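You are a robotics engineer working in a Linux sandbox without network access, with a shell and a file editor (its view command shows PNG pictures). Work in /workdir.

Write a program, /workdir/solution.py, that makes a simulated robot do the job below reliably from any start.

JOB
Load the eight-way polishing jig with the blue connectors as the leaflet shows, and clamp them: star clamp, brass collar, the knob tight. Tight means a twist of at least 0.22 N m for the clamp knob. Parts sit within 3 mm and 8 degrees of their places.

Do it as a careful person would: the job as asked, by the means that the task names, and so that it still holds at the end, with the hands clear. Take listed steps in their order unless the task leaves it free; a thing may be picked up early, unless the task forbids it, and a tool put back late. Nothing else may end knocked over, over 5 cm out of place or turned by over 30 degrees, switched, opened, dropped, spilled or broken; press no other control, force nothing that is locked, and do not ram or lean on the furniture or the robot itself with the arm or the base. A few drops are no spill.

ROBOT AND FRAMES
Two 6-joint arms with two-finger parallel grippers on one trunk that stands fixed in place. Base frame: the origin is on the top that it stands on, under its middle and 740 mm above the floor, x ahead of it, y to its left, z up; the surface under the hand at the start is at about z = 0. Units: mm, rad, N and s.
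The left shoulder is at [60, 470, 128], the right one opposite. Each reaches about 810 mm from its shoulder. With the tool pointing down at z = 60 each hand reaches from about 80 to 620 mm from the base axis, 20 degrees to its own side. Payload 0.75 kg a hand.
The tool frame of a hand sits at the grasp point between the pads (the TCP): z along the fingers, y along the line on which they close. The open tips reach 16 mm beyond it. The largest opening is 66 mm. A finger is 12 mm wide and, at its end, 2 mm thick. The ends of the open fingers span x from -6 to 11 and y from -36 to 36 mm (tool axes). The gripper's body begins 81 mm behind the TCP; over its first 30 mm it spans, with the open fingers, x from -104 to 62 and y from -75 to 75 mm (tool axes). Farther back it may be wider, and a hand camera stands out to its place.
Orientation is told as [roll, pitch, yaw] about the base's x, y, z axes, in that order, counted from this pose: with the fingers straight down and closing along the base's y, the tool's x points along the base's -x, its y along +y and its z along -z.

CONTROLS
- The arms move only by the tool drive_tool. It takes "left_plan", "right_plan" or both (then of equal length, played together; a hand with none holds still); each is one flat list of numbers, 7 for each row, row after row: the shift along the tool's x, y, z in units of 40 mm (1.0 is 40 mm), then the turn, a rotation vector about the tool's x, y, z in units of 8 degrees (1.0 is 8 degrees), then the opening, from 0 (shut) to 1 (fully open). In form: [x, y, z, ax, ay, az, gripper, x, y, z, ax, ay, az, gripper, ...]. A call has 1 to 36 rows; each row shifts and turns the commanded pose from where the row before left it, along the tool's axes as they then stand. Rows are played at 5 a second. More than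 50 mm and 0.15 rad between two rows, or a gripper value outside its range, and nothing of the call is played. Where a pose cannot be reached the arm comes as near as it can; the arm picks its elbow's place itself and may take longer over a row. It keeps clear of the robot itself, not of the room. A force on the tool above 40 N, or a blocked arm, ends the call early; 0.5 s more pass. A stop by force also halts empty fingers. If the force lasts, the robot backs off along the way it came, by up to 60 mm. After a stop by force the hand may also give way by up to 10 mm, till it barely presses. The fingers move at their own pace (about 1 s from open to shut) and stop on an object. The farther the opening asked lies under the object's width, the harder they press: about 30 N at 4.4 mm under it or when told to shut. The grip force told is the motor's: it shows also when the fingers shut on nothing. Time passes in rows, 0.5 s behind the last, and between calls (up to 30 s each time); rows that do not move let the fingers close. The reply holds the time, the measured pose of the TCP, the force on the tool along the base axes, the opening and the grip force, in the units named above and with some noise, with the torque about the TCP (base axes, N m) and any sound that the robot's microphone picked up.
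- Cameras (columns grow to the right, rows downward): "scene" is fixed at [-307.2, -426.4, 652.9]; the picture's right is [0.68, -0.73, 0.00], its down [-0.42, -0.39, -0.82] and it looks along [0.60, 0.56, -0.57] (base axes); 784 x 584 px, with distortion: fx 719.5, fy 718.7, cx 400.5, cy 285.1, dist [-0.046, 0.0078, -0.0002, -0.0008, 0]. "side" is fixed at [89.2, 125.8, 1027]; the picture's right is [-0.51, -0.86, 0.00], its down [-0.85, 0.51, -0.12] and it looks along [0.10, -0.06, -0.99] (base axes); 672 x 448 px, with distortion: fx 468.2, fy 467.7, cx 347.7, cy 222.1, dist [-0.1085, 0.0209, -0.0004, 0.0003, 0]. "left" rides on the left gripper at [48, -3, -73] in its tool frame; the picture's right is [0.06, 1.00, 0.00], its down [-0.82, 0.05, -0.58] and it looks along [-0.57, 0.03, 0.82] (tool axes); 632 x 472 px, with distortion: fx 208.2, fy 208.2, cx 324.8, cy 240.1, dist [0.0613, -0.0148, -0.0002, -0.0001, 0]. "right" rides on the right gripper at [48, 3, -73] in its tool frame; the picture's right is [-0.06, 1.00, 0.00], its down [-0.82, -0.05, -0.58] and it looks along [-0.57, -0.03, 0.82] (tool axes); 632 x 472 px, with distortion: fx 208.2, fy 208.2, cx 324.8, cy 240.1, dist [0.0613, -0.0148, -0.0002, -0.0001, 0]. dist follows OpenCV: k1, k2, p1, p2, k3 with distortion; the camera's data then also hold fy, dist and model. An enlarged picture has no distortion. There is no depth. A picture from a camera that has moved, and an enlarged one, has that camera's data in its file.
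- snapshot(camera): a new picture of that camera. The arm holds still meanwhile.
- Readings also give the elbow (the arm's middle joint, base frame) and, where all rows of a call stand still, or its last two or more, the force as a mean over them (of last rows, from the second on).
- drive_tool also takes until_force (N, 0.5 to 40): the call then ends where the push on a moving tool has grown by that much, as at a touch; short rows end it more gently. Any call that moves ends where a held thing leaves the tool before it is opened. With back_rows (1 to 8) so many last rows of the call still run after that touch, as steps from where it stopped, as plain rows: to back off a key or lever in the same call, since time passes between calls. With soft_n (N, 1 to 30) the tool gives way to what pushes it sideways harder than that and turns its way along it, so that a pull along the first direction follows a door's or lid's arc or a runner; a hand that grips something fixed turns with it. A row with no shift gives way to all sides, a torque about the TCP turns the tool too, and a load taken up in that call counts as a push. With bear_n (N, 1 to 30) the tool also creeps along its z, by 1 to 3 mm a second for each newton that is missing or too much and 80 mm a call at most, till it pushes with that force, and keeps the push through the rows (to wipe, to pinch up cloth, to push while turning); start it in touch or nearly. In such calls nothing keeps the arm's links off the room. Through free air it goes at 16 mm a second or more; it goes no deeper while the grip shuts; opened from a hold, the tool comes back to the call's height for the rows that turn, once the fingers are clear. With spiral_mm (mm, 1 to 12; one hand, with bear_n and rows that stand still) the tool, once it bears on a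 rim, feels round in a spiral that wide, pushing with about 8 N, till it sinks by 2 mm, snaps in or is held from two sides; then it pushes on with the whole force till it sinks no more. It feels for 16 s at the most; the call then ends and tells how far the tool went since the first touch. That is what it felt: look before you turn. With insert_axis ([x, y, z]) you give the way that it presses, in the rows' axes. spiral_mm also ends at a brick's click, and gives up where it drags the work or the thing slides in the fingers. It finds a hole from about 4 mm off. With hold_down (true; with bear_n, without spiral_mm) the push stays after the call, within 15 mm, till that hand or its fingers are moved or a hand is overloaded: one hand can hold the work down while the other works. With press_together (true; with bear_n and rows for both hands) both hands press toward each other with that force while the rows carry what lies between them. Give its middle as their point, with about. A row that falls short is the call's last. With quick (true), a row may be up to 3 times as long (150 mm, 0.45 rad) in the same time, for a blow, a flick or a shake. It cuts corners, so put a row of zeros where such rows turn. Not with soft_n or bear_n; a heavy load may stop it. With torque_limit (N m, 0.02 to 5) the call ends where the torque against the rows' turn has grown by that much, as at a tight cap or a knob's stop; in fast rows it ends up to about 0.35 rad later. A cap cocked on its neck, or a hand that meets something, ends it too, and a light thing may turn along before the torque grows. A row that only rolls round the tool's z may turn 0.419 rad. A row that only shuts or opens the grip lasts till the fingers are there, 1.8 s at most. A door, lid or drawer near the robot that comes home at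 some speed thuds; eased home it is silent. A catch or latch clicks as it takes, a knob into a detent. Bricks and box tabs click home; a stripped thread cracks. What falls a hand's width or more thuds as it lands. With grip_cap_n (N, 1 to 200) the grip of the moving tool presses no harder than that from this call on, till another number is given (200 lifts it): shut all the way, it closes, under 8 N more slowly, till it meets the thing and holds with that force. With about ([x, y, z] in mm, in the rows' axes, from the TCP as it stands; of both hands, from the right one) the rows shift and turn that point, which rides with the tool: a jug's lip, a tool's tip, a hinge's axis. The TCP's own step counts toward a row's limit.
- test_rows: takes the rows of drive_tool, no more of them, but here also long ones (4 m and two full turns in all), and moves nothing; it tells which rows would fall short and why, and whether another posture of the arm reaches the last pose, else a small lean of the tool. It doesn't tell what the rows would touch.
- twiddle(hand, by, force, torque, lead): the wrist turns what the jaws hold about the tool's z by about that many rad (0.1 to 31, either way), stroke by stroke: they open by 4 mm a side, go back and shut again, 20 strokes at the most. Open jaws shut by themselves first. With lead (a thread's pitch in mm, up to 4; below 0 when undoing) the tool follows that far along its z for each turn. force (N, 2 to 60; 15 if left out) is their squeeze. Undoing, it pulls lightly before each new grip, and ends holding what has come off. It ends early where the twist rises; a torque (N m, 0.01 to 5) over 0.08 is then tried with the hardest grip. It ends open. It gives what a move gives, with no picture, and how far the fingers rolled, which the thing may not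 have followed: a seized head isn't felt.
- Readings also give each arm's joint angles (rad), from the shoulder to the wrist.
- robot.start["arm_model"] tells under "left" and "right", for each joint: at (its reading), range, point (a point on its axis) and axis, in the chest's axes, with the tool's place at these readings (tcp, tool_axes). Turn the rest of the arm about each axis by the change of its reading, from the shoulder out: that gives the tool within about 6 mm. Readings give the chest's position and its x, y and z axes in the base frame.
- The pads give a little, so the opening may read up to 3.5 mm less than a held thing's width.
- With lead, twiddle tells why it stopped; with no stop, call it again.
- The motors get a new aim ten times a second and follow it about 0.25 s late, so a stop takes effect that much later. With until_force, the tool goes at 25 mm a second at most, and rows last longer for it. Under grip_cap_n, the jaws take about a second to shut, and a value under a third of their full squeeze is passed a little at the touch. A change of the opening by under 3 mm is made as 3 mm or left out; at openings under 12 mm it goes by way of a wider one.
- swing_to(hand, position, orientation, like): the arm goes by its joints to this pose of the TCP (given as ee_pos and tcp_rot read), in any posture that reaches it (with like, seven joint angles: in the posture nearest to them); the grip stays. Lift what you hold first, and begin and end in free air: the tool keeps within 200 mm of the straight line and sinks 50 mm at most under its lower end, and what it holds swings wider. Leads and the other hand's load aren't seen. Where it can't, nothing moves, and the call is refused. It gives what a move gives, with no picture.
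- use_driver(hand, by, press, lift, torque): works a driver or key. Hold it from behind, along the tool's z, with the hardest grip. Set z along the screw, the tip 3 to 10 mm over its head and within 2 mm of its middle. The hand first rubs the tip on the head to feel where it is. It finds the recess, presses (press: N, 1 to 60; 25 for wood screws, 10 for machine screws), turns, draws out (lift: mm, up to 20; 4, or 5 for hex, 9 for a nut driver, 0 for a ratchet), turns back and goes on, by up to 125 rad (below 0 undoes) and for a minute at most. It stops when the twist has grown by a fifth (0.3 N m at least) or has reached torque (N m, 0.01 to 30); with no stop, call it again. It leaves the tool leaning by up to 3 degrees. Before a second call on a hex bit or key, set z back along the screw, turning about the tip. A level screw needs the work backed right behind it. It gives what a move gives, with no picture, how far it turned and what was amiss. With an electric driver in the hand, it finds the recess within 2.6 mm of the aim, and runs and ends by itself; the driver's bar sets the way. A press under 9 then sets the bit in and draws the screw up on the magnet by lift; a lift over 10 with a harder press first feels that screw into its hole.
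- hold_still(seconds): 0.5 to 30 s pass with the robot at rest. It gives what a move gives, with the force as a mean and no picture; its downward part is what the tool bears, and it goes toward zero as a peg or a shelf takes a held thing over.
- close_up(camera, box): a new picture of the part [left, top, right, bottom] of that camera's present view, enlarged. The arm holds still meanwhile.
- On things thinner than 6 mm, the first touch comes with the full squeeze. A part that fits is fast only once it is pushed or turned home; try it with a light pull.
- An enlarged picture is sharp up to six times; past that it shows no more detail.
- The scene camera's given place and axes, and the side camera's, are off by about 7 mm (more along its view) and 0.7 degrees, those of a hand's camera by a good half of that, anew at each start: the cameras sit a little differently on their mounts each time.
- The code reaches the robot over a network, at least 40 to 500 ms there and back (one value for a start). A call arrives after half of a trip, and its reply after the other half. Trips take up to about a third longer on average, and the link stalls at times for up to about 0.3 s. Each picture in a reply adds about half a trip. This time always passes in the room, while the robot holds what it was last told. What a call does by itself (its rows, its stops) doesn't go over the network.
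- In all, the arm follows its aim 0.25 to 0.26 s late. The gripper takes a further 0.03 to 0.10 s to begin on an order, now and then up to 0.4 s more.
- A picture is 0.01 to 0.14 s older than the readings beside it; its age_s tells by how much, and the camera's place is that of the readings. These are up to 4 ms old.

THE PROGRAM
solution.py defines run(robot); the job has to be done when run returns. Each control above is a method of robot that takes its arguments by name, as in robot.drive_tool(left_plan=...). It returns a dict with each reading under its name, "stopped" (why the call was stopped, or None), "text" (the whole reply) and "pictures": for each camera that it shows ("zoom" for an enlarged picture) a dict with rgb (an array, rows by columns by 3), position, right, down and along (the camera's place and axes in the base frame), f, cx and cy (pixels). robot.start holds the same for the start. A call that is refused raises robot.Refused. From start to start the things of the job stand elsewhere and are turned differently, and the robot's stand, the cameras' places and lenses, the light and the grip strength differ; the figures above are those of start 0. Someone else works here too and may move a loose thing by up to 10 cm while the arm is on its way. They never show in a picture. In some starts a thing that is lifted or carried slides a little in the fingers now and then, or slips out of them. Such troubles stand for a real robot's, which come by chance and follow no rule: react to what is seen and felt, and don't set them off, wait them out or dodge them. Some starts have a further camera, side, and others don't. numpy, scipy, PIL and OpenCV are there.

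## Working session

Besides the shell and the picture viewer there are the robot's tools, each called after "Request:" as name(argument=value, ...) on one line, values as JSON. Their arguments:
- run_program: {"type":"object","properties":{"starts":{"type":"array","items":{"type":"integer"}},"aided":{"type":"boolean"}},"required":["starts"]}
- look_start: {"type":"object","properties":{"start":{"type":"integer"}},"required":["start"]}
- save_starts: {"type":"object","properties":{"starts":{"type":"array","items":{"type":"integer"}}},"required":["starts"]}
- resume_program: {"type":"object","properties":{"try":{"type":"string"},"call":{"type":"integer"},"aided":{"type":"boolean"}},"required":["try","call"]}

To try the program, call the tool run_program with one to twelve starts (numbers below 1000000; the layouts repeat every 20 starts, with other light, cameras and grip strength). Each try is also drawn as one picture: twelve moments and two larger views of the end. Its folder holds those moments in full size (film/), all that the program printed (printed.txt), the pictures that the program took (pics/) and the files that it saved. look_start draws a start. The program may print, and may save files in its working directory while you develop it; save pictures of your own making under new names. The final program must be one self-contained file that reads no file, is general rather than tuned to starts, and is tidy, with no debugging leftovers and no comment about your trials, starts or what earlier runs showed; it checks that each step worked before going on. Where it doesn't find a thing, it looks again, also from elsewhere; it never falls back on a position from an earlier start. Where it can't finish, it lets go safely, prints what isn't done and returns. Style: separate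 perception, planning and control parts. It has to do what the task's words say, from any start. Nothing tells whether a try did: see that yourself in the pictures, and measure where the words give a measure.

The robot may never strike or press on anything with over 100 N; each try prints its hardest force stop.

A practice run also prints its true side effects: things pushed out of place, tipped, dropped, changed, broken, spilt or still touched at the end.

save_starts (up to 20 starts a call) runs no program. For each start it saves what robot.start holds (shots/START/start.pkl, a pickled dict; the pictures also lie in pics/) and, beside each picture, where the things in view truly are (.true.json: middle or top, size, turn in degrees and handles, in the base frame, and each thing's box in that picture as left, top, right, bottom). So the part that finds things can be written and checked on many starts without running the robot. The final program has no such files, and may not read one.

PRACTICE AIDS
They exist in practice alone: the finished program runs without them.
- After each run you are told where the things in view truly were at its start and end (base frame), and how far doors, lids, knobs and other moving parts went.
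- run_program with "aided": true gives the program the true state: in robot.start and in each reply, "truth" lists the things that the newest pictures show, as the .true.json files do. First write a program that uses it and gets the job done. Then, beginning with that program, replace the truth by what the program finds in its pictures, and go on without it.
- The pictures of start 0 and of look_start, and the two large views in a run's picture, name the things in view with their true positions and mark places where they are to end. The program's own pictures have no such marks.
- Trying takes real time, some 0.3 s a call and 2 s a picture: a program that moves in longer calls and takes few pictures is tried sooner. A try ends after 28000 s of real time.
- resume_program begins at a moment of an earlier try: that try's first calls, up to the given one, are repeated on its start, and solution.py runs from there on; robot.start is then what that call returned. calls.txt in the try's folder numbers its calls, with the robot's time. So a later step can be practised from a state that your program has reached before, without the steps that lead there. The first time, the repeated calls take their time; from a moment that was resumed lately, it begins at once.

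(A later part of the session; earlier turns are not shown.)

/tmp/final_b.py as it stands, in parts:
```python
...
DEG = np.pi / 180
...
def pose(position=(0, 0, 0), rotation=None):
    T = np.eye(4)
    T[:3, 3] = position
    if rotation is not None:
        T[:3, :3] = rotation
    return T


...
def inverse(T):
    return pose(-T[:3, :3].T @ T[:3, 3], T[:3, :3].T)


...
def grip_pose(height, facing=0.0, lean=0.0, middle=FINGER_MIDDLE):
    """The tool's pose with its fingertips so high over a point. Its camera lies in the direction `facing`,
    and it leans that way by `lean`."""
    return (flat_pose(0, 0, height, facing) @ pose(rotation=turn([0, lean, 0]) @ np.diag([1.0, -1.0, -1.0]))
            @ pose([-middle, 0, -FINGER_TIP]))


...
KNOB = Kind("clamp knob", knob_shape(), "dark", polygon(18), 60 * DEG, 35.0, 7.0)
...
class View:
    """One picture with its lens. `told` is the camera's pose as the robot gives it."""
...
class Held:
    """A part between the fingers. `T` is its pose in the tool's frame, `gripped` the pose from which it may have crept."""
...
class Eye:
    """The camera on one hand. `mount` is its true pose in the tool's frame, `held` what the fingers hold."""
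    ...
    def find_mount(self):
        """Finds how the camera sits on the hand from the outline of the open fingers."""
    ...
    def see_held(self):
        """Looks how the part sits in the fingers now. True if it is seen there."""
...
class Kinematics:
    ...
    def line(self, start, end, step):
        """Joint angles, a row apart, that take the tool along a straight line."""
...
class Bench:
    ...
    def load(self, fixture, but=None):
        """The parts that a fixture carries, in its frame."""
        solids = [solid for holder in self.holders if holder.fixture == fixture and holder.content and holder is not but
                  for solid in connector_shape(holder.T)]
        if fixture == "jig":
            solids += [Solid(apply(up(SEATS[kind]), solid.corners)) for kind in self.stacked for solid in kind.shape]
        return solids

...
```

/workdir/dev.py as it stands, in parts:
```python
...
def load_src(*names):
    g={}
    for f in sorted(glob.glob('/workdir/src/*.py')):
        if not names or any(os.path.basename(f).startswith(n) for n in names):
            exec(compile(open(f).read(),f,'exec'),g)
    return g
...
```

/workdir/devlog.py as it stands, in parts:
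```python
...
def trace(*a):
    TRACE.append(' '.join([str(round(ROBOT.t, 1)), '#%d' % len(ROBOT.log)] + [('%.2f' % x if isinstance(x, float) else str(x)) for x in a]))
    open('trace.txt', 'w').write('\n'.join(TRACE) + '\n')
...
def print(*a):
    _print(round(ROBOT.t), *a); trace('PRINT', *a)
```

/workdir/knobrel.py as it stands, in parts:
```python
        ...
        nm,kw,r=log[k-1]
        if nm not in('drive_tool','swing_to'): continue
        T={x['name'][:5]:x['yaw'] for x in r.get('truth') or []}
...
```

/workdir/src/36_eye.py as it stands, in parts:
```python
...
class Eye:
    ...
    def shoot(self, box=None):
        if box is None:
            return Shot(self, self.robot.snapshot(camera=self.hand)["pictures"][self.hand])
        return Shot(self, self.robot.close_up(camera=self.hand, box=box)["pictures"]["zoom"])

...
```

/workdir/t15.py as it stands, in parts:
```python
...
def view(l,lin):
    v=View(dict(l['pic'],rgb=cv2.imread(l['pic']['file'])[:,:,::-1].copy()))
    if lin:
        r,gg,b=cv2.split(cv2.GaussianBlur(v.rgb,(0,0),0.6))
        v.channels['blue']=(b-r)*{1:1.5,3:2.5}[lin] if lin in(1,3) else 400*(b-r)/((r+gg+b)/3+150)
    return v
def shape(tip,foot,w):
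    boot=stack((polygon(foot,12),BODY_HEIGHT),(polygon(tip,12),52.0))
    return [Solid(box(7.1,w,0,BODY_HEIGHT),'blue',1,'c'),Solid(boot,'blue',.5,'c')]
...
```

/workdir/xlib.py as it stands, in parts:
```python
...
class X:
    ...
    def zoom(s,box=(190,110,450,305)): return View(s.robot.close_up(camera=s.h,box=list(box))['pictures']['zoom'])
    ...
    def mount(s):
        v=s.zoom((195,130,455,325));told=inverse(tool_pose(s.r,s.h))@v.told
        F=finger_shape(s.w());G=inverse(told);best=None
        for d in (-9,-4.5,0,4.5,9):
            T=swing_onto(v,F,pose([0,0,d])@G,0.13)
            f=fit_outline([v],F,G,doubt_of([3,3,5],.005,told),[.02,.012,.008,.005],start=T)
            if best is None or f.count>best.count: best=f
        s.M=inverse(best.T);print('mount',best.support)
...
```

View /workdir/runs/033_start141/film.png

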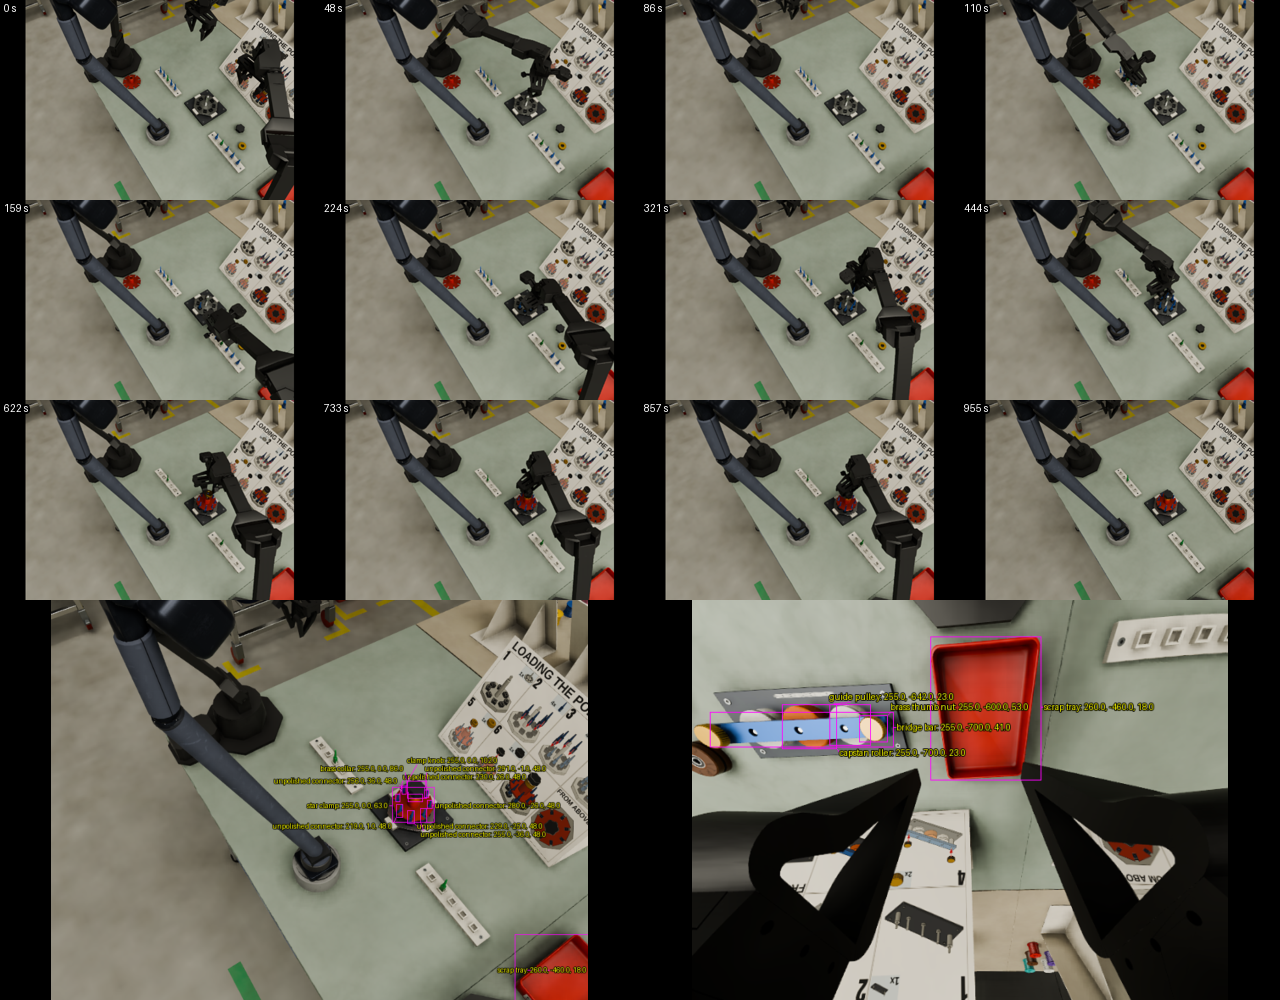

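```bash
cd /workdir && sed -n '395,475p' runs/033_start141/calls.txt | tr '\n' ';' | sed 's/drive_tool/d/g;s/snapshot/snap/g;s/ s / /g'; echo; ls runs/033_start141/pics | grep png | tail -48 | tr '\n' ' '
```

```text
395 632.3 close_up;396 632.7 test_rows;397 635.8 d;398 636.0 close_up;399 636.4 test_rows;400 638.9 d;401 639.1 snap;402 641.2 d;403 641.4 snap;404 643.6 d;405 643.7 snap;406 646.5 d;407 646.7 snap;408 648.5 d;409 650.8 d;410 651.0 close_up;411 659.0 d;412 659.1 close_up;413 659.5 snap;414 661.5 d;415 661.6 snap;416 662.0 close_up;417 663.1 snap;418 665.4 d;419 665.5 snap;420 667.8 d;421 667.9 snap;422 668.3 close_up;423 671.6 d;424 671.7 snap;425 673.4 d;426 673.5 snap;427 690.5 d;428 690.7 snap;429 691.8 swing_to;430 693.8 d;431 696.8 d;432 697.0 close_up;433 697.2 snap;434 699.5 d;435 699.6 snap;436 701.7 d;437 701.9 snap;438 702.2 close_up;439 705.6 d;440 705.7 snap;441 707.4 d;442 707.6 snap;443 724.6 d;444 724.8 snap;445 732.7 d;446 733.6 swing_to;447 735.0 d;448 738.7 d;449 738.9 snap;450 741.1 d;451 741.3 snap;452 743.6 d;453 743.7 snap;454 746.0 d;455 747.7 d;456 748.7 d;457 755.2 d;458 756.4 hold_still;459 757.5 hold_still;460 759.4 d;461 763.0 d;462 763.2 snap;463 765.5 d;464 765.6 snap;465 767.9 d;466 768.1 snap;467 770.4 d;468 771.9 d;469 772.9 d;470 779.5 d;471 780.6 hold_still;472 781.8 hold_still;473 783.3 d;474 786.9 d;475 787.1 snap;
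459_zoom.png 460_right.png 462_right.png 463_zoom.png 464_right.png 466_right.png 468_right.png 469_zoom.png 471_right.png 473_right.png 475_right.png 480_zoom.png 481_right.png 483_right.png 485_right.png 486_zoom.png 488_right.png 490_right.png 492_right.png 498_right.png 500_right.png 502_right.png 511_right.png 513_right.png 515_right.png 525_right.png 527_right.png 529_right.png 534_right.png 535_zoom.png 538_right.png 540_right.png 543_right.png 545_right.png 549_right.png 551_right.png 559_right.png 568_right.png 570_right.png 572_right.png 580_right.png 582_right.png 584_right.png 594_right.png 596_right.png 598_right.png 620_right.png 621_zoom.png 
```

```bash
cd /workdir && python3 - <<'E'
import cv2,numpy as np
names='468_right 469_zoom 471_right 473_right 475_right 485_right 486_zoom 488_right 490_right 492_right 498_right 502_right'.split()
ims=[]
for n in names:
    im=cv2.imread(f'runs/033_start141/pics/{n}.png')
    if 'right' in n: im=im[110:305,190:450]
    im=cv2.resize(im,(400,300),interpolation=cv2.INTER_CUBIC); im=np.clip(255*(im/255.)**0.7,0,255).astype(np.uint8)
    cv2.putText(im,n,(4,16),0,.5,(0,255,255)); ims.append(im)
cv2.imwrite('/tmp/m.png',np.vstack([np.hstack(ims[i:i+4]) for i in range(0,12,4)]))
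E
sed -n '476,571p' runs/033_start141/calls.txt | tr '\n' ';' | sed 's/drive_tool/d/g;s/snapshot/snap/g;s/ s / /g;s/hold_still/h/g'
```

```text
476 789.4 d;477 789.5 snap;478 791.8 d;479 791.9 snap;480 794.1 d;481 795.0 swing_to;482 796.4 d;483 798.3 d;484 798.5 snap;485 798.9 close_up;486 807.3 d;487 808.8 d;488 809.0 snap;489 811.3 d;490 811.4 snap;491 813.7 d;492 813.9 snap;493 816.2 d;494 816.3 snap;495 819.2 d;496 820.5 d;497 823.4 d;498 823.5 snap;499 825.9 d;500 826.1 snap;501 828.0 d;502 829.1 d;503 835.5 d;504 836.7 h;505 837.9 h;506 839.7 d;507 843.4 d;508 843.5 snap;509 845.4 d;510 846.5 d;511 852.9 d;512 854.1 h;513 855.2 h;514 856.7 d;515 860.4 d;516 860.6 snap;517 862.8 d;518 863.0 snap;519 865.3 d;520 865.6 snap;521 867.3 d;522 868.4 d;523 874.9 d;524 876.0 h;525 877.2 h;526 879.1 d;527 882.8 d;528 882.9 snap;529 885.3 d;530 885.4 snap;531 887.7 d;532 887.9 snap;533 890.2 d;534 891.8 d;535 892.9 d;536 899.5 d;537 900.6 h;538 901.8 h;539 903.6 d;540 907.3 d;541 907.5 snap;542 909.8 d;543 909.9 snap;544 912.2 d;545 912.4 snap;546 914.3 d;547 915.3 d;548 920.9 d;549 922.2 d;550 923.3 h;551 924.4 h;552 925.7 d;553 926.9 h;554 928.0 h;555 929.3 d;556 930.5 h;557 931.6 h;558 932.9 d;559 934.0 h;560 935.2 h;561 936.4 d;562 937.6 h;563 938.8 h;564 939.7 swing_to;565 941.6 d;566 944.5 d;567 944.6 snap;568 945.0 close_up;569 946.4 swing_to;570 948.3 d;571 954.5 d;
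```

View /tmp/m.png

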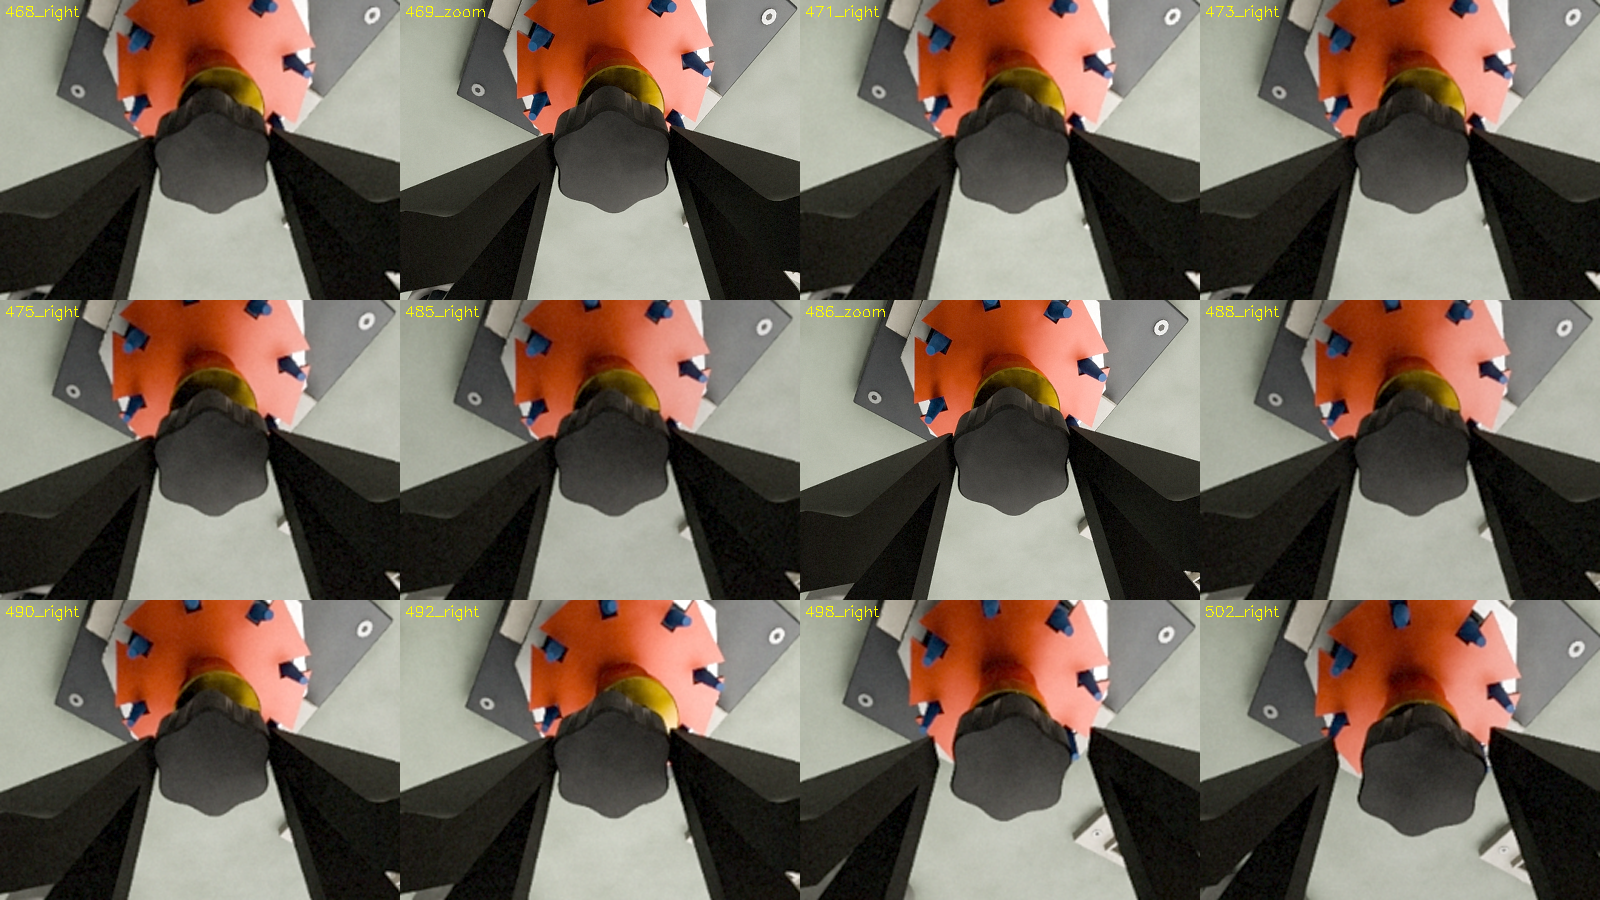

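```bash
cd /workdir && python3 - <<'E'
import cv2,numpy as np,json,glob
for f in sorted(glob.glob('runs/033_start141/pics/*_right.json')):
    n=int(f.split('/')[-1][:3])
    if n<445: continue
    j=json.load(open(f))
    R=np.array([j['right'],j['down'],j['along']]).T
    M=np.array([[-0.06,1,0],[-0.82,-0.05,-0.58],[-0.57,-0.03,0.82]]).T
    Rt=R@np.linalg.inv(M); p=np.array(j['position'])-Rt@[48,3,-73]
    print(n,p.round(1),'z-axis',Rt[:,2].round(3),'yaw',round(np.degrees(np.arctan2(Rt[1,0],Rt[0,0]))))
names='498_right 500_right 502_right 511_right 513_right 515_right 525_right 527_right 529_right 545_right 549_right 551_right'.split()
ims=[]
for n in names:
    im=cv2.imread(f'runs/033_start141/pics/{n}.png')
    im=im[110:305,190:450]
    im=cv2.resize(im,(360,270),interpolation=cv2.INTER_CUBIC); im=np.clip(255*(im/255.)**0.7,0,255).astype(np.uint8)
    cv2.putText(im,n,(4,16),0,.5,(0,255,255)); ims.append(im)
cv2.imwrite('/tmp/m.png',np.vstack([np.hstack(ims[i:i+3]) for i in range(0,12,3)]))
E
```

```text
447 [ 309.9 -172.6   57.4] z-axis [ 0.023  0.001 -0.995] yaw -141
449 [ 308.6 -171.4   57.7] z-axis [ 0.01   0.003 -0.996] yaw -141
451 [ 308.6 -172.2   54.9] z-axis [ 0.015 -0.001 -0.996] yaw -141
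453 [ 309.8 -172.7   27.9] z-axis [ 0.015 -0.    -0.995] yaw -141
460 [252.7   0.6 153.6] z-axis [ 0.001 -0.007 -0.996] yaw 35
462 [253.8   1.2 128. ] z-axis [ 0.003 -0.007 -0.996] yaw 35
464 [253.8   1.  127.8] z-axis [ 0.003 -0.008 -0.996] yaw 35
466 [255.5   0.9 135.6] z-axis [-0.048 -0.024 -0.994] yaw 35
468 [253.5   1.9 132.5] z-axis [-0.056 -0.027 -0.994] yaw 35
471 [253.7   1.9 132.7] z-axis [-0.054 -0.023 -0.994] yaw 35
473 [253.7   2.1 132.6] z-axis [-0.054 -0.022 -0.994] yaw 35
475 [255.3   0.  132.2] z-axis [-0.051 -0.024 -0.994] yaw 36
481 [251.8   1.7 154.1] z-axis [-0.054 -0.041 -0.993] yaw 35
483 [252.6   1.6 151.9] z-axis [-0.014 -0.008 -0.996] yaw 35
485 [254.    0.8 132.5] z-axis [-0.017 -0.016 -0.995] yaw 35
488 [254.    1.3 132.2] z-axis [-0.017 -0.013 -0.995] yaw 35
490 [254.2   1.5 132.1] z-axis [-0.016 -0.012 -0.995] yaw 35
492 [252.6   7.1 131.2] z-axis [-0.013 -0.003 -0.996] yaw 36
498 [255.5   1.1 124. ] z-axis [-0.022 -0.028 -0.995] yaw 37
500 [253.9   2.9 128.2] z-axis [ 0.01   0.022 -0.995] yaw 37
502 [253.9   3.4 117.7] z-axis [ 0.008  0.004 -0.996] yaw 37
511 [255.    0.8 112.4] z-axis [ 0.002 -0.008 -0.996] yaw 37
513 [254.3   2.9 121.5] z-axis [ 0.008  0.013 -0.996] yaw 37
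515 [253.8   0.  117.9] z-axis [ 0.005 -0.    -0.996] yaw 37
525 [255.5   2.3 113.2] z-axis [ 0.002 -0.003 -0.996] yaw 37
527 [250.7   5.8 133.8] z-axis [ 0.015  0.029 -0.995] yaw 37
529 [251.3   5.6 133.9] z-axis [ 0.014  0.039 -0.995] yaw 38
534 [250.9   4.9 150.2] z-axis [ 0.017  0.034 -0.995] yaw 38
538 [259.9  -4.3 134. ] z-axis [-0.001 -0.039 -0.995] yaw 180
540 [258.5  -1.4 139. ] z-axis [ 0.009 -0.019 -0.995] yaw 179
543 [256.3  -1.  146.9] z-axis [ 0.014 -0.009 -0.996] yaw 179
545 [255.9   0.9 145.8] z-axis [ 0.013 -0.003 -0.996] yaw 179
549 [ 2.564e+02 -1.000e-01  1.143e+02] z-axis [-0.002 -0.007 -0.996] yaw 37
551 [255.    1.2 119.7] z-axis [ 0.009  0.007 -0.996] yaw 37
559 [254.3   0.8 116.1] z-axis [ 0.007 -0.    -0.996] yaw 37
568 [254.3   0.8 114.1] z-axis [ 0.003 -0.002 -0.996] yaw 37
570 [253.9   2.7 124.1] z-axis [ 0.009  0.016 -0.995] yaw 37
572 [253.2   2.3 119. ] z-axis [ 0.007  0.007 -0.996] yaw 37
580 [254.9   1.4 113.5] z-axis [ 0.004 -0.007 -0.996] yaw 37
582 [252.8   1.5 122.7] z-axis [ 0.01   0.012 -0.996] yaw 37
584 [252.5   2.4 117. ] z-axis [ 0.006  0.    -0.996] yaw 37
594 [256.7   0.8 114.2] z-axis [ 0.003 -0.002 -0.996] yaw 37
596 [252.6   2.3 122.4] z-axis [ 0.009  0.013 -0.996] yaw 37
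598 [255.3   2.  116. ] z-axis [ 0.005  0.001 -0.996] yaw 37
620 [255.7  -0.3 158.8] z-axis [ 0.015 -0.012 -0.995] yaw 155
```

View /tmp/m.png

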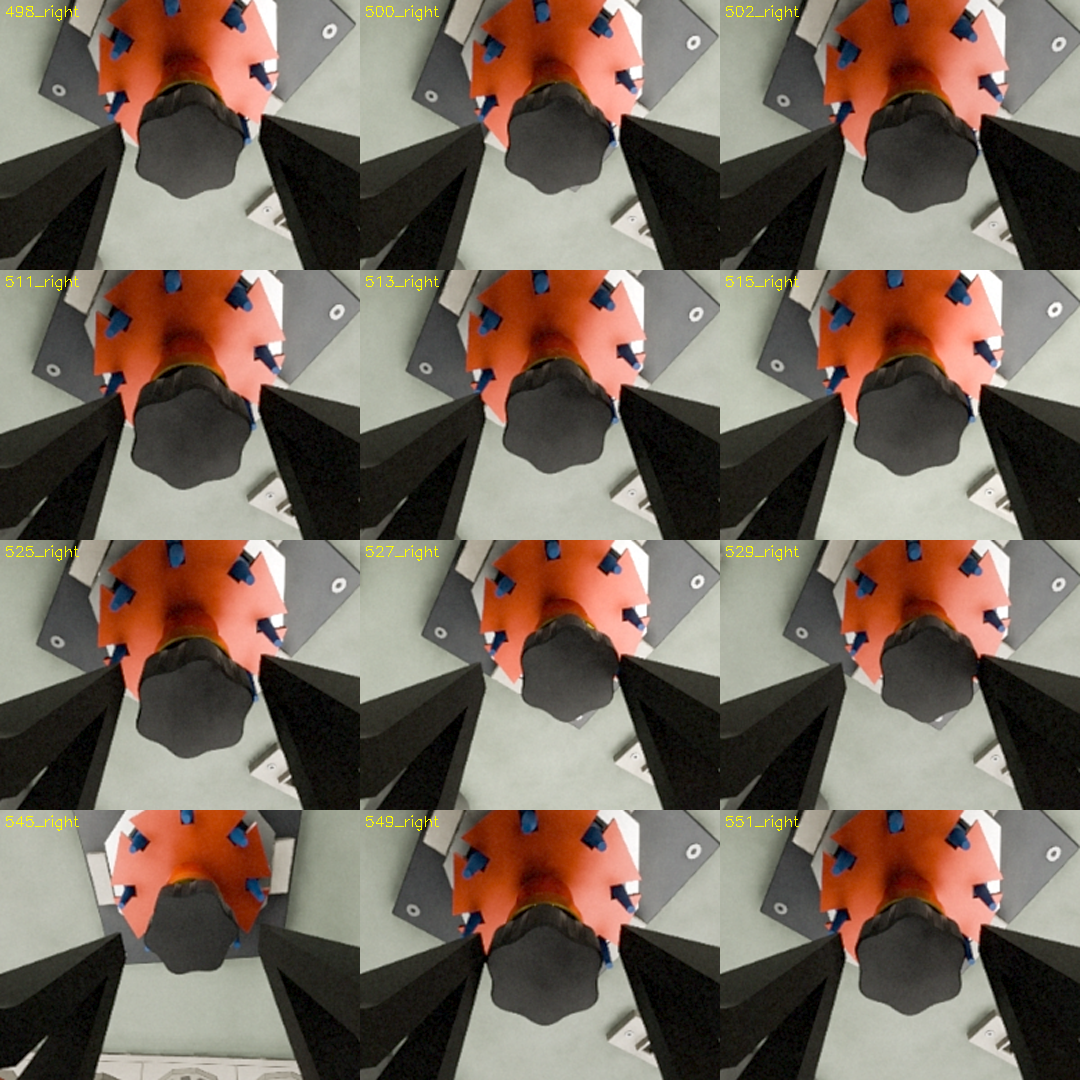

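```bash
cd /workdir && ls runs/033_start141/pics | grep "4[5-9].*zoom.png" | tr '\n' ' '; python3 - <<'E'
import cv2,numpy as np,json,glob
names=[f.split('/')[-1][:-4] for f in sorted(glob.glob('runs/033_start141/pics/4[5-8]*_zoom.png'))][-6:]
ims=[]
for n in names:
    im=cv2.imread(f'runs/033_start141/pics/{n}.png'); h,w=im.shape[:2]
    im=im[int(h*.2):int(h*.85),int(w*.28):int(w*.78)]
    im=cv2.resize(im,(480,468),interpolation=cv2.INTER_CUBIC); im=np.clip(255*(im/255.)**0.55,0,255).astype(np.uint8)
    for y in range(0,468,40): cv2.line(im,(0,y),(480,y),(0,255,0),1) if y in(80,360) else None
    cv2.putText(im,n,(4,16),0,.5,(0,255,255)); ims.append(im)
cv2.imwrite('/tmp/m.png',np.vstack([np.hstack(ims[i:i+3]) for i in range(0,6,3)]))
E
```

```text
246_zoom.png 456_zoom.png 459_zoom.png 463_zoom.png 469_zoom.png 480_zoom.png 486_zoom.png 
```

View /tmp/m.png

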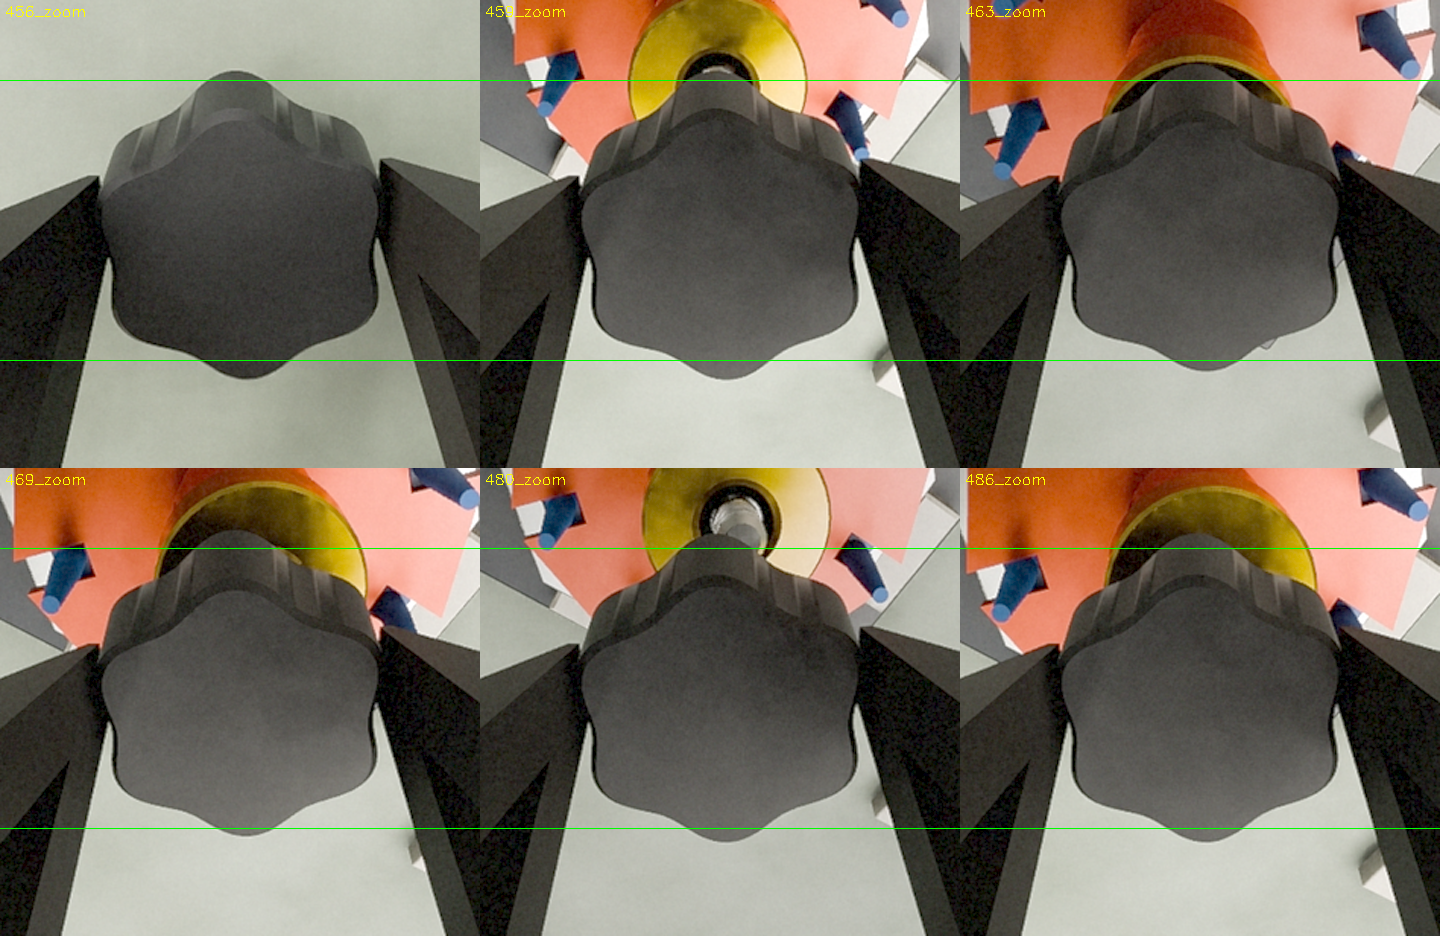

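```bash
cd /workdir && python3 - <<'E'
import cv2,numpy as np,json,glob
names='460_right 483_right 464_right 488_right 466_right 500_right'.split()
ims=[]
for n in names:
    im=cv2.imread(f'runs/033_start141/pics/{n}.png')
    im=im[20:230,210:460]
    im=cv2.resize(im,(625,525),interpolation=cv2.INTER_CUBIC); im=np.clip(255*(im/255.)**0.7,0,255).astype(np.uint8)
    cv2.putText(im,n,(4,16),0,.5,(0,255,255)); ims.append(im)
cv2.imwrite('/tmp/m.png',np.vstack([np.hstack(ims[i:i+2]) for i in range(0,6,2)]))
E
```

```text
(no output)
```

View /tmp/m.png

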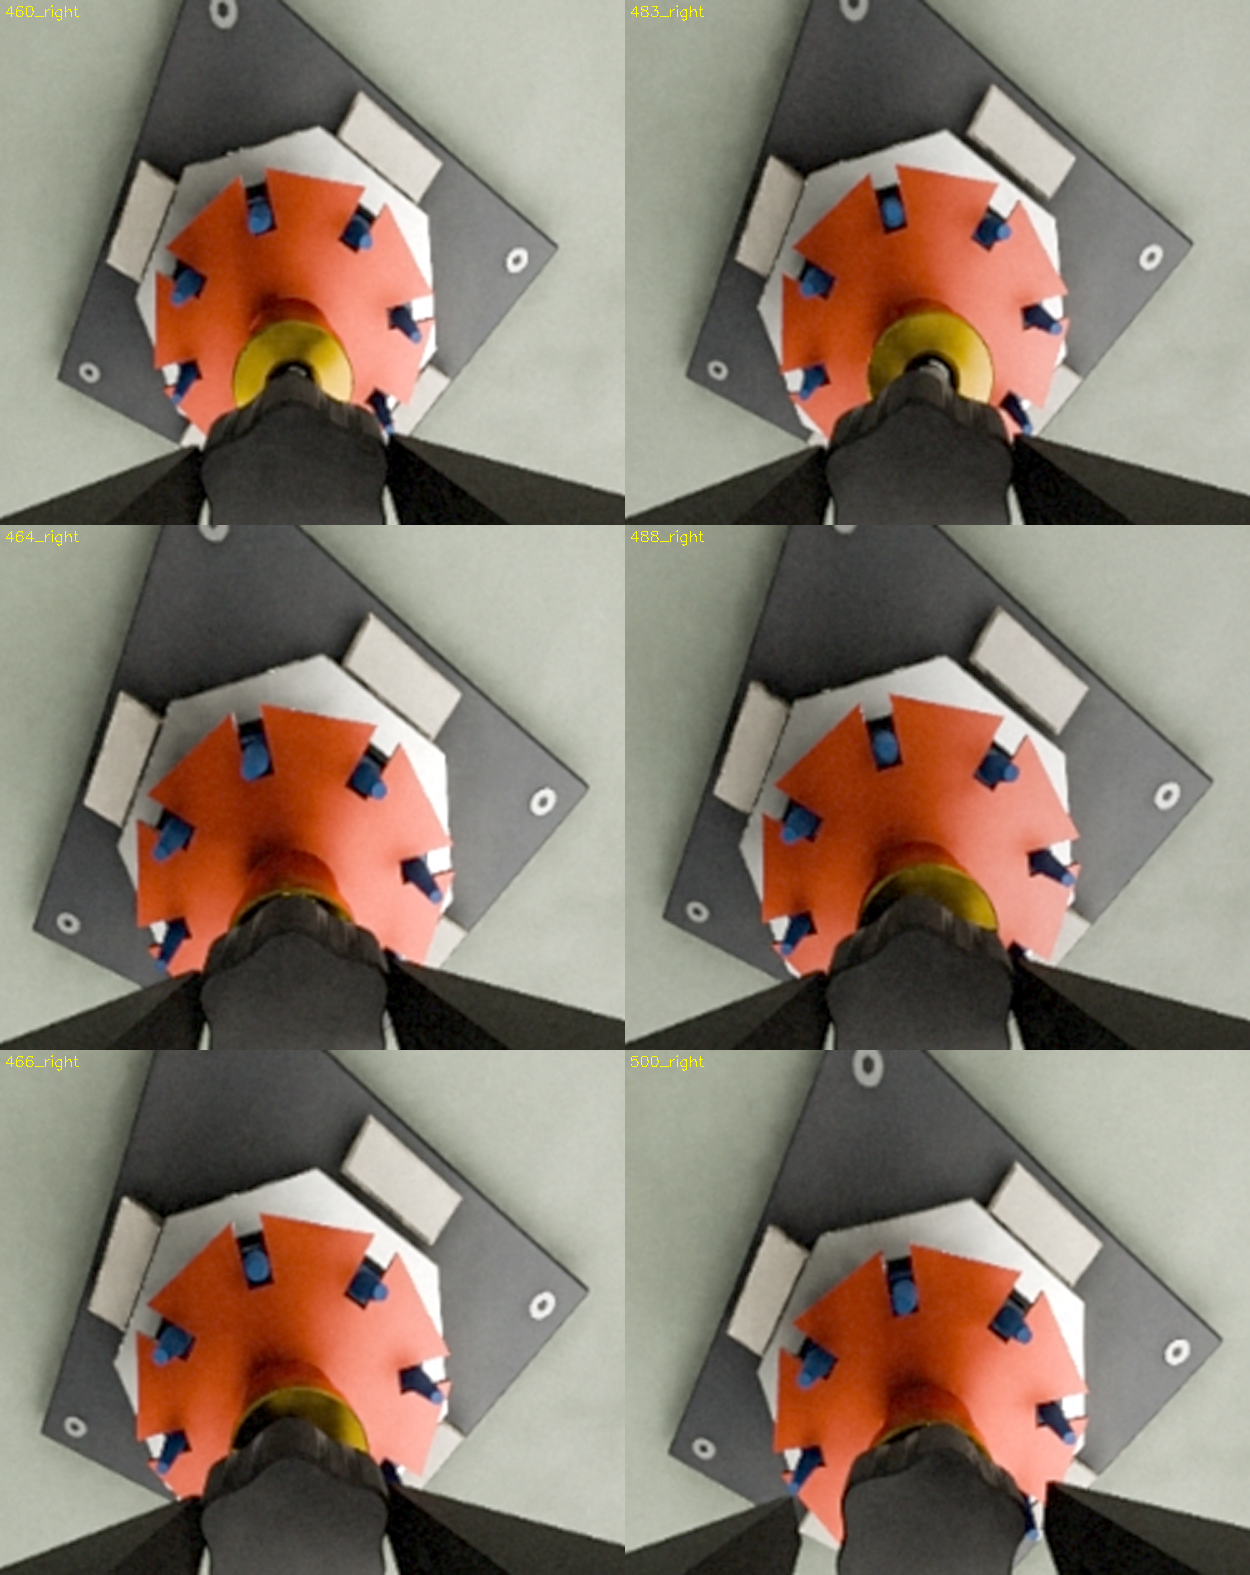

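```bash
cd /workdir; ls runs/033_start141/pics | grep zoom.png | head -8 | tr '\n' ' '; cat runs/033_start141/pics/456_zoom.json; cat > h141.py <<'E'
from dev import *
import json,cv2
np.set_printoptions(precision=2,suppress=True)
g=load_src(); g['trace']=lambda *a:print('   ',*a); globals().update({k:v for k,v in g.items() if k!='__name__'})
P='runs/033_start141/pics/'
def pic(n):
    j=json.load(open(P+n+'.json')); j['rgb']=cv2.imread(P+n+'.png')[...,::-1].copy(); return j
class A: pass
eye=Eye.__new__(Eye); eye.arm=A(); eye.mount=None; eye.mount_support=0; eye.held=None
M=np.array([[-0.06,1,0],[-0.82,-0.05,-0.58],[-0.57,-0.03,0.82]]).T
mt=pose([48,3,-73],Rotation.from_matrix(M).as_matrix())
z=sorted(f.split('/')[-1][:-4] for f in glob.glob(P+'*zoom.png'))[0]
def use(n):
    p=pic(n); s=A(); s.view=View(p); eye.shoot=lambda box=None:s; eye.arm.told_tool=s.view.told@inverse(mt)
use(z); eye.arm.width=66; eye.find_mount(); print(z,eye.mount_support,eye.mount[:3,3])
eye.arm.width=35.3
for z0 in (21,23,25,27,29):
    T=inverse(grip_pose(z0-16,30*DEG)); eye.held=Held(KNOB,T); print('prior',z0)
    for n in ('456_zoom','459_zoom','463_zoom','469_zoom'):
        use(n); g['trace']=lambda *a:None; eye.see_held(); print('   ',n,eye.held.T[:3,3],eye.held.T[:3,2], 'SLID' if eye.held.gripped is not T else '')
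E
python3 h141.py
```

```text
004_zoom.png 007_zoom.png 018_zoom.png 073_zoom.png 075_zoom.png 087_zoom.png 095_zoom.png 118_zoom.png {"position": [270.2, -200.2, 128.1], "right": [-0.5828, 0.8126, -0.0082], "down": [0.6593, 0.4788, 0.5798], "along": [0.475, 0.3325, -0.8147], "f": 512.3, "cx": 327.0, "cy": 313.4, "age_s": 0.121}004_zoom 0.92 [ 47.88   1.83 -77.  ]
prior 21
    456_zoom [ 3.5  0.  21. ] [ 0.  0. -1.] 
    459_zoom [ 3.5  0.  21. ] [ 0.  0. -1.] 
    463_zoom [ 3.5  0.  21. ] [ 0.  0. -1.] 
    469_zoom [ 3.5  0.  21. ] [ 0.  0. -1.] 
prior 23
    456_zoom [ 3.5  0.  23. ] [ 0.  0. -1.] 
    459_zoom [ 3.5  0.  23. ] [ 0.  0. -1.] 
    463_zoom [ 3.5  0.  23. ] [ 0.  0. -1.] 
    469_zoom [ 3.5  0.  23. ] [ 0.  0. -1.] 
prior 25
    456_zoom [ 3.5  0.  25. ] [ 0.  0. -1.] 
    459_zoom [ 3.5  0.  25. ] [ 0.  0. -1.] 
    463_zoom [ 3.5  0.  25. ] [ 0.  0. -1.] 
    469_zoom [ 3.5  0.  25. ] [ 0.  0. -1.] 
prior 27
    456_zoom [ 3.5  0.  27. ] [ 0.  0. -1.] 
    459_zoom [ 3.5  0.  27. ] [ 0.  0. -1.] 
    463_zoom [ 3.5  0.  27. ] [ 0.  0. -1.] 
    469_zoom [ 3.5  0.  27. ] [ 0.  0. -1.] 
prior 29
    456_zoom [ 3.5  0.  29. ] [ 0.  0. -1.] 
    459_zoom [ 3.5  0.  29. ] [ 0.  0. -1.] 
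    463_zoom [ 3.5  0.  29. ] [ 0.  0. -1.] 
    469_zoom [ 3.5  0.  29. ] [ 0.  0. -1.] 
```

```bash
cd /workdir && sed -i 's/z0-16,30\*DEG/z0-16,0*DEG/; s/g\[.trace.\]=lambda \*a:None; eye.see_held(); print/g["trace"]=lambda *a:T2.append(a); T2=[]; eye.see_held(); print/; s/is not T else ..)/is not T else "",[round(float(t[2]),2) for t in T2])/' h141.py && python3 h141.py
```

```text
004_zoom 0.92 [ 47.88   1.83 -77.  ]
prior 21
    456_zoom [ 1.49  0.03 24.36] [-0.01  0.   -1.  ]  [0.73]
    459_zoom [ 1.42 -0.01 24.34] [-0.01  0.   -1.  ]  [0.63]
    463_zoom [ 2.83  0.12 24.63] [-0.07 -0.   -1.  ]  [0.53, 0.57]
    469_zoom [ 3.2  -0.05 24.92] [-0.08  0.   -1.  ]  [0.58, 0.62]
prior 23
    456_zoom [ 1.46  0.03 24.38] [-0.01  0.   -1.  ]  [0.73]
    459_zoom [ 1.39 -0.01 24.36] [-0.01  0.   -1.  ]  [0.64]
    463_zoom [ 2.79  0.13 24.67] [-0.07 -0.   -1.  ]  [0.53, 0.57]
    469_zoom [ 3.18 -0.05 24.95] [-0.08  0.   -1.  ]  [0.57, 0.62]
prior 25
    456_zoom [ 1.44  0.03 24.4 ] [-0.01  0.   -1.  ]  [0.73]
    459_zoom [ 1.37 -0.02 24.39] [-0.  0. -1.]  [0.64]
    463_zoom [ 2.77  0.14 24.69] [-0.06 -0.01 -1.  ]  [0.53, 0.57]
    469_zoom [ 3.16 -0.05 24.97] [-0.08  0.   -1.  ]  [0.57, 0.62]
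prior 27
    456_zoom [ 1.41  0.03 24.42] [-0.  0. -1.]  [0.73]
    459_zoom [ 1.34 -0.02 24.41] [-0.  0. -1.]  [0.63]
    463_zoom [ 2.72  0.11 24.71] [-0.06 -0.   -1.  ]  [0.52, 0.57]
    469_zoom [ 3.11 -0.07 25.01] [-0.08  0.01 -1.  ]  [0.57, 0.62]
prior 29
    456_zoom [ 1.38  0.04 24.44] [-0.  0. -1.]  [0.73]
    459_zoom [ 1.31 -0.02 24.43] [-0.  0. -1.]  [0.63]
    463_zoom [ 2.7   0.11 24.73] [-0.06 -0.   -1.  ]  [0.53, 0.57]
    469_zoom [ 3.08 -0.07 25.03] [-0.07  0.   -1.  ]  [0.57, 0.62]
```

```bash
cd /workdir && cat > lowz.py <<'E'
import glob,re,numpy as np,collections,pickle
D=collections.defaultdict(list)
for f in sorted(glob.glob('runs/0[23]*/trace.txt')):
    run=f.split('/')[1]
    if run<'024': continue
    L=open(f).read().split('\n'); kind=None; seq=[]
    for l in L:
        m=re.match(r'\S+ #(\d+) held (\w+ \w+)',l)
        if m: kind=m[2]; seq.append(('h',int(m[1]))); continue
        m=re.match(r'\S+ #(\d+) align \[([^\]]*)\]',l)
        if m: seq.append(('a',int(m[1]),np.array(m[2].split(),float))); continue
        if ' foot ' in l and seq:
            zs=[s[2][2] for s in seq[max(0,[i for i,s in enumerate(seq) if s[0]=='h'][1] if sum(s[0]=='h' for s in seq)>2 else 0):] if s[0]=='a']
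            if zs: D[kind].append((max(zs),run))
            seq=[]
        if ' around ' in l: seq=[]
for k,v in D.items():
    z=np.array([x[0] for x in v]); print(k,len(z),'too low by',np.percentile(z,[5,50,90,97,100]).round(1),sorted(v)[-3:])
E
python3 lowz.py; grep -h regrip runs/02[4-9]*/trace.txt | awk '{gsub(/[\[\]]/," "); print $4,$5,$6}' | python3 -c "
import sys,numpy as np
A=np.loadtxt(sys.stdin); print(len(A),'z miss pct',np.percentile(A[:,2],[0,1,10,50,90,99,100]),'xy',np.percentile(np.hypot(A[:,0],A[:,1]),[50,90,99,100]))"
```

```text
blue connector 206 too low by [0.2 2.2 4.5 6.  9.6] [(np.float64(7.39), '028_start99'), (np.float64(7.53), '032_start86'), (np.float64(9.57), '030_start110')]
star clamp 26 too low by [0.7 2.8 5.9 7.6 8.2] [(np.float64(5.97), '027_start71'), (np.float64(7.41), '028_start90'), (np.float64(8.2), '024_start41')]
brass collar 24 too low by [0.5 1.9 4.4 6.8 9.7] [(np.float64(4.6), '028_start90'), (np.float64(5.52), '028_start80'), (np.float64(9.73), '027_start71')]
clamp knob 23 too low by [-0.2  1.5  4.5  5.7  5.7] [(np.float64(4.5), '028_start80'), (np.float64(5.64), '024_start41'), (np.float64(5.68), '029_start100')]
340 z miss pct [-11.85    -8.9375  -6.083    0.16     3.982    5.5027   7.18  ] xy [1.14814008 2.28395846 3.12370589 3.37640341]
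```

```bash
cd /workdir && cat > drift.py <<'E'
import glob,re,numpy as np,collections
D=collections.defaultdict(list)
for f in sorted(glob.glob('runs/0[23]*/trace.txt')):
    run=f.split('/')[1]
    if run<'024': continue
    kind=None; first=False; al=None; low=[]; nh=0
    for l in open(f):
        m=re.match(r'\S+ #(\d+) held (\w+ \w+)',l)
        if m: kind=m[2]; first=True; nh+=1
        m=re.match(r'\S+ #(\d+) align \[([^\]]*)\]',l)
        if m: al=np.array(m[2].split(),float)
        m=re.match(r'\S+ #(\d+) foot \[([^\]]*)\]',l)
        if m and first: D[kind].append(np.r_[np.array(m[2].split(),float),al]); first=False
for k,v in D.items():
    A=np.array(v); print(k,len(A),'foot xy',np.percentile(np.hypot(A[:,0],A[:,1]),[50,90,100]).round(2),'foot z',np.percentile(A[:,2],[0,10,50,90,100]).round(1),'last hover too low',np.percentile(A[:,5],[0,50,90,100]).round(1))
E
python3 drift.py; grep -h -B1 "first stroke" runs/02[89]*/trace.txt | grep -v "^--" | cut -c1-150 | head -30
```

```text
blue connector 206 foot xy [0.64 1.23 2.45] foot z [-1.7  0.3  1.6  8.7  9.7] last hover too low [-4.2  0.   1.3  5. ]
star clamp 27 foot xy [0.76 1.47 2.09] foot z [-0.6 -0.4 -0.1 17.3 27.4] last hover too low [-1.9  0.3  3.   4.7]
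brass collar 24 foot xy [0.58 1.33 1.89] foot z [-1.2 -1.  -0.6 -0.2  2.3] last hover too low [-2.9 -0.2  0.9  3. ]
clamp knob 23 foot xy [0.87 1.44 2.37] foot z [-0.8 -0.3  0.2  0.7  1.2] last hover too low [-5.4 -0.3  1.1  1.5]
589.2 #393 foot [-0.47  0.91 -0.2 ] [0.35 0.4  0.15] [-3.4 -5.7  4.1]
597.0 #394 first stroke None 0.02 [-2.5 -2.6  2.6]
789.9 #401 foot [ 0.57 -0.04  0.24] [-0.29 -0.31  0.15] [-1.9 -0.3  4.6]
798.6 #402 first stroke None 0.07 [ 2.6 -4.7  3.9]
753.0 #443 foot [0.64 0.59 0.22] [-0.2  -0.32  0.46] [-1.6  1.6  3.3]
761.2 #444 first stroke None 0.09 [ 0.6 -2.6  3.2]
905.7 #473 foot [-0.08  0.97 -0.82] [ 0.79 -0.22  0.21] [ 2.7 -3.8  8.2]
914.6 #474 first stroke None 0.10 [ 4.4 -5.7  4.5]
654.7 #423 foot [-0.35 -0.04 -0.73] [ 0.48  0.38 -0.58] [-1.4  0.9  7. ]
662.5 #424 first stroke None 0.10 [-5.6  5.3 -0.4]
760.2 #458 foot [2.02 1.24 0.45] [ 1.68 -0.34  0.07] [-2.4  2.4  4.9]
770.9 #459 first stroke None 0.00 [  7.4 -10.5   6.5]
656.5 #415 foot [-0.73  0.11  0.46] [-0.03  0.02 -0.06] [-3.  -5.4  3.2]
664.6 #416 first stroke None 0.09 [ -8.1 -15.6  -1. ]
604.6 #390 foot [ 0.34 -0.83  0.55] [ 0.19 -0.08 -0.58] [-2.3  2.   3.5]
612.5 #391 first stroke None 0.04 [-3.6  4.1  0.5]
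666.9 #438 foot [-0.91  0.08 -0.31] [ 0.16  0.62 -0.24] [ 5.2 -7.2 14.4]
675.0 #439 first stroke None 0.04 [ 1.1 -3.7  9.7]
853.3 #478 foot [ 0.2   0.85 -0.2 ] [-0.14  0.17  0.05] [-4.1  5.7  2.1]
861.7 #479 first stroke None 0.04 [-2.2  3.4  3.4]
657.0 #423 foot [0.2  0.3  0.12] [ 0.4  -0.12 -0.5 ] [-4.7  5.5  5.9]
665.0 #424 first stroke None 0.03 [-3.9  7.3  1.7]
647.0 #395 foot [-0.07  1.73  0.02] [ 0.44  0.07 -0.26] [ 0.5 -1.6  7. ]
655.1 #396 first stroke None 0.04 [ 2.5 -5.7  4.5]
710.5 #429 foot [-1.46 -0.47  0.48] [-0.34  0.35 -0.03] [-4.5 -8.8  1.4]
718.7 #430 first stroke None [1.7 5.4 4.5]
669.4 #414 foot [-0.06  1.08  0.18] [ 0.38  0.2  -0.34] [-1.7  1.5  6. ]
677.6 #415 first stroke None [-1.4  1.2 -0.6]
```

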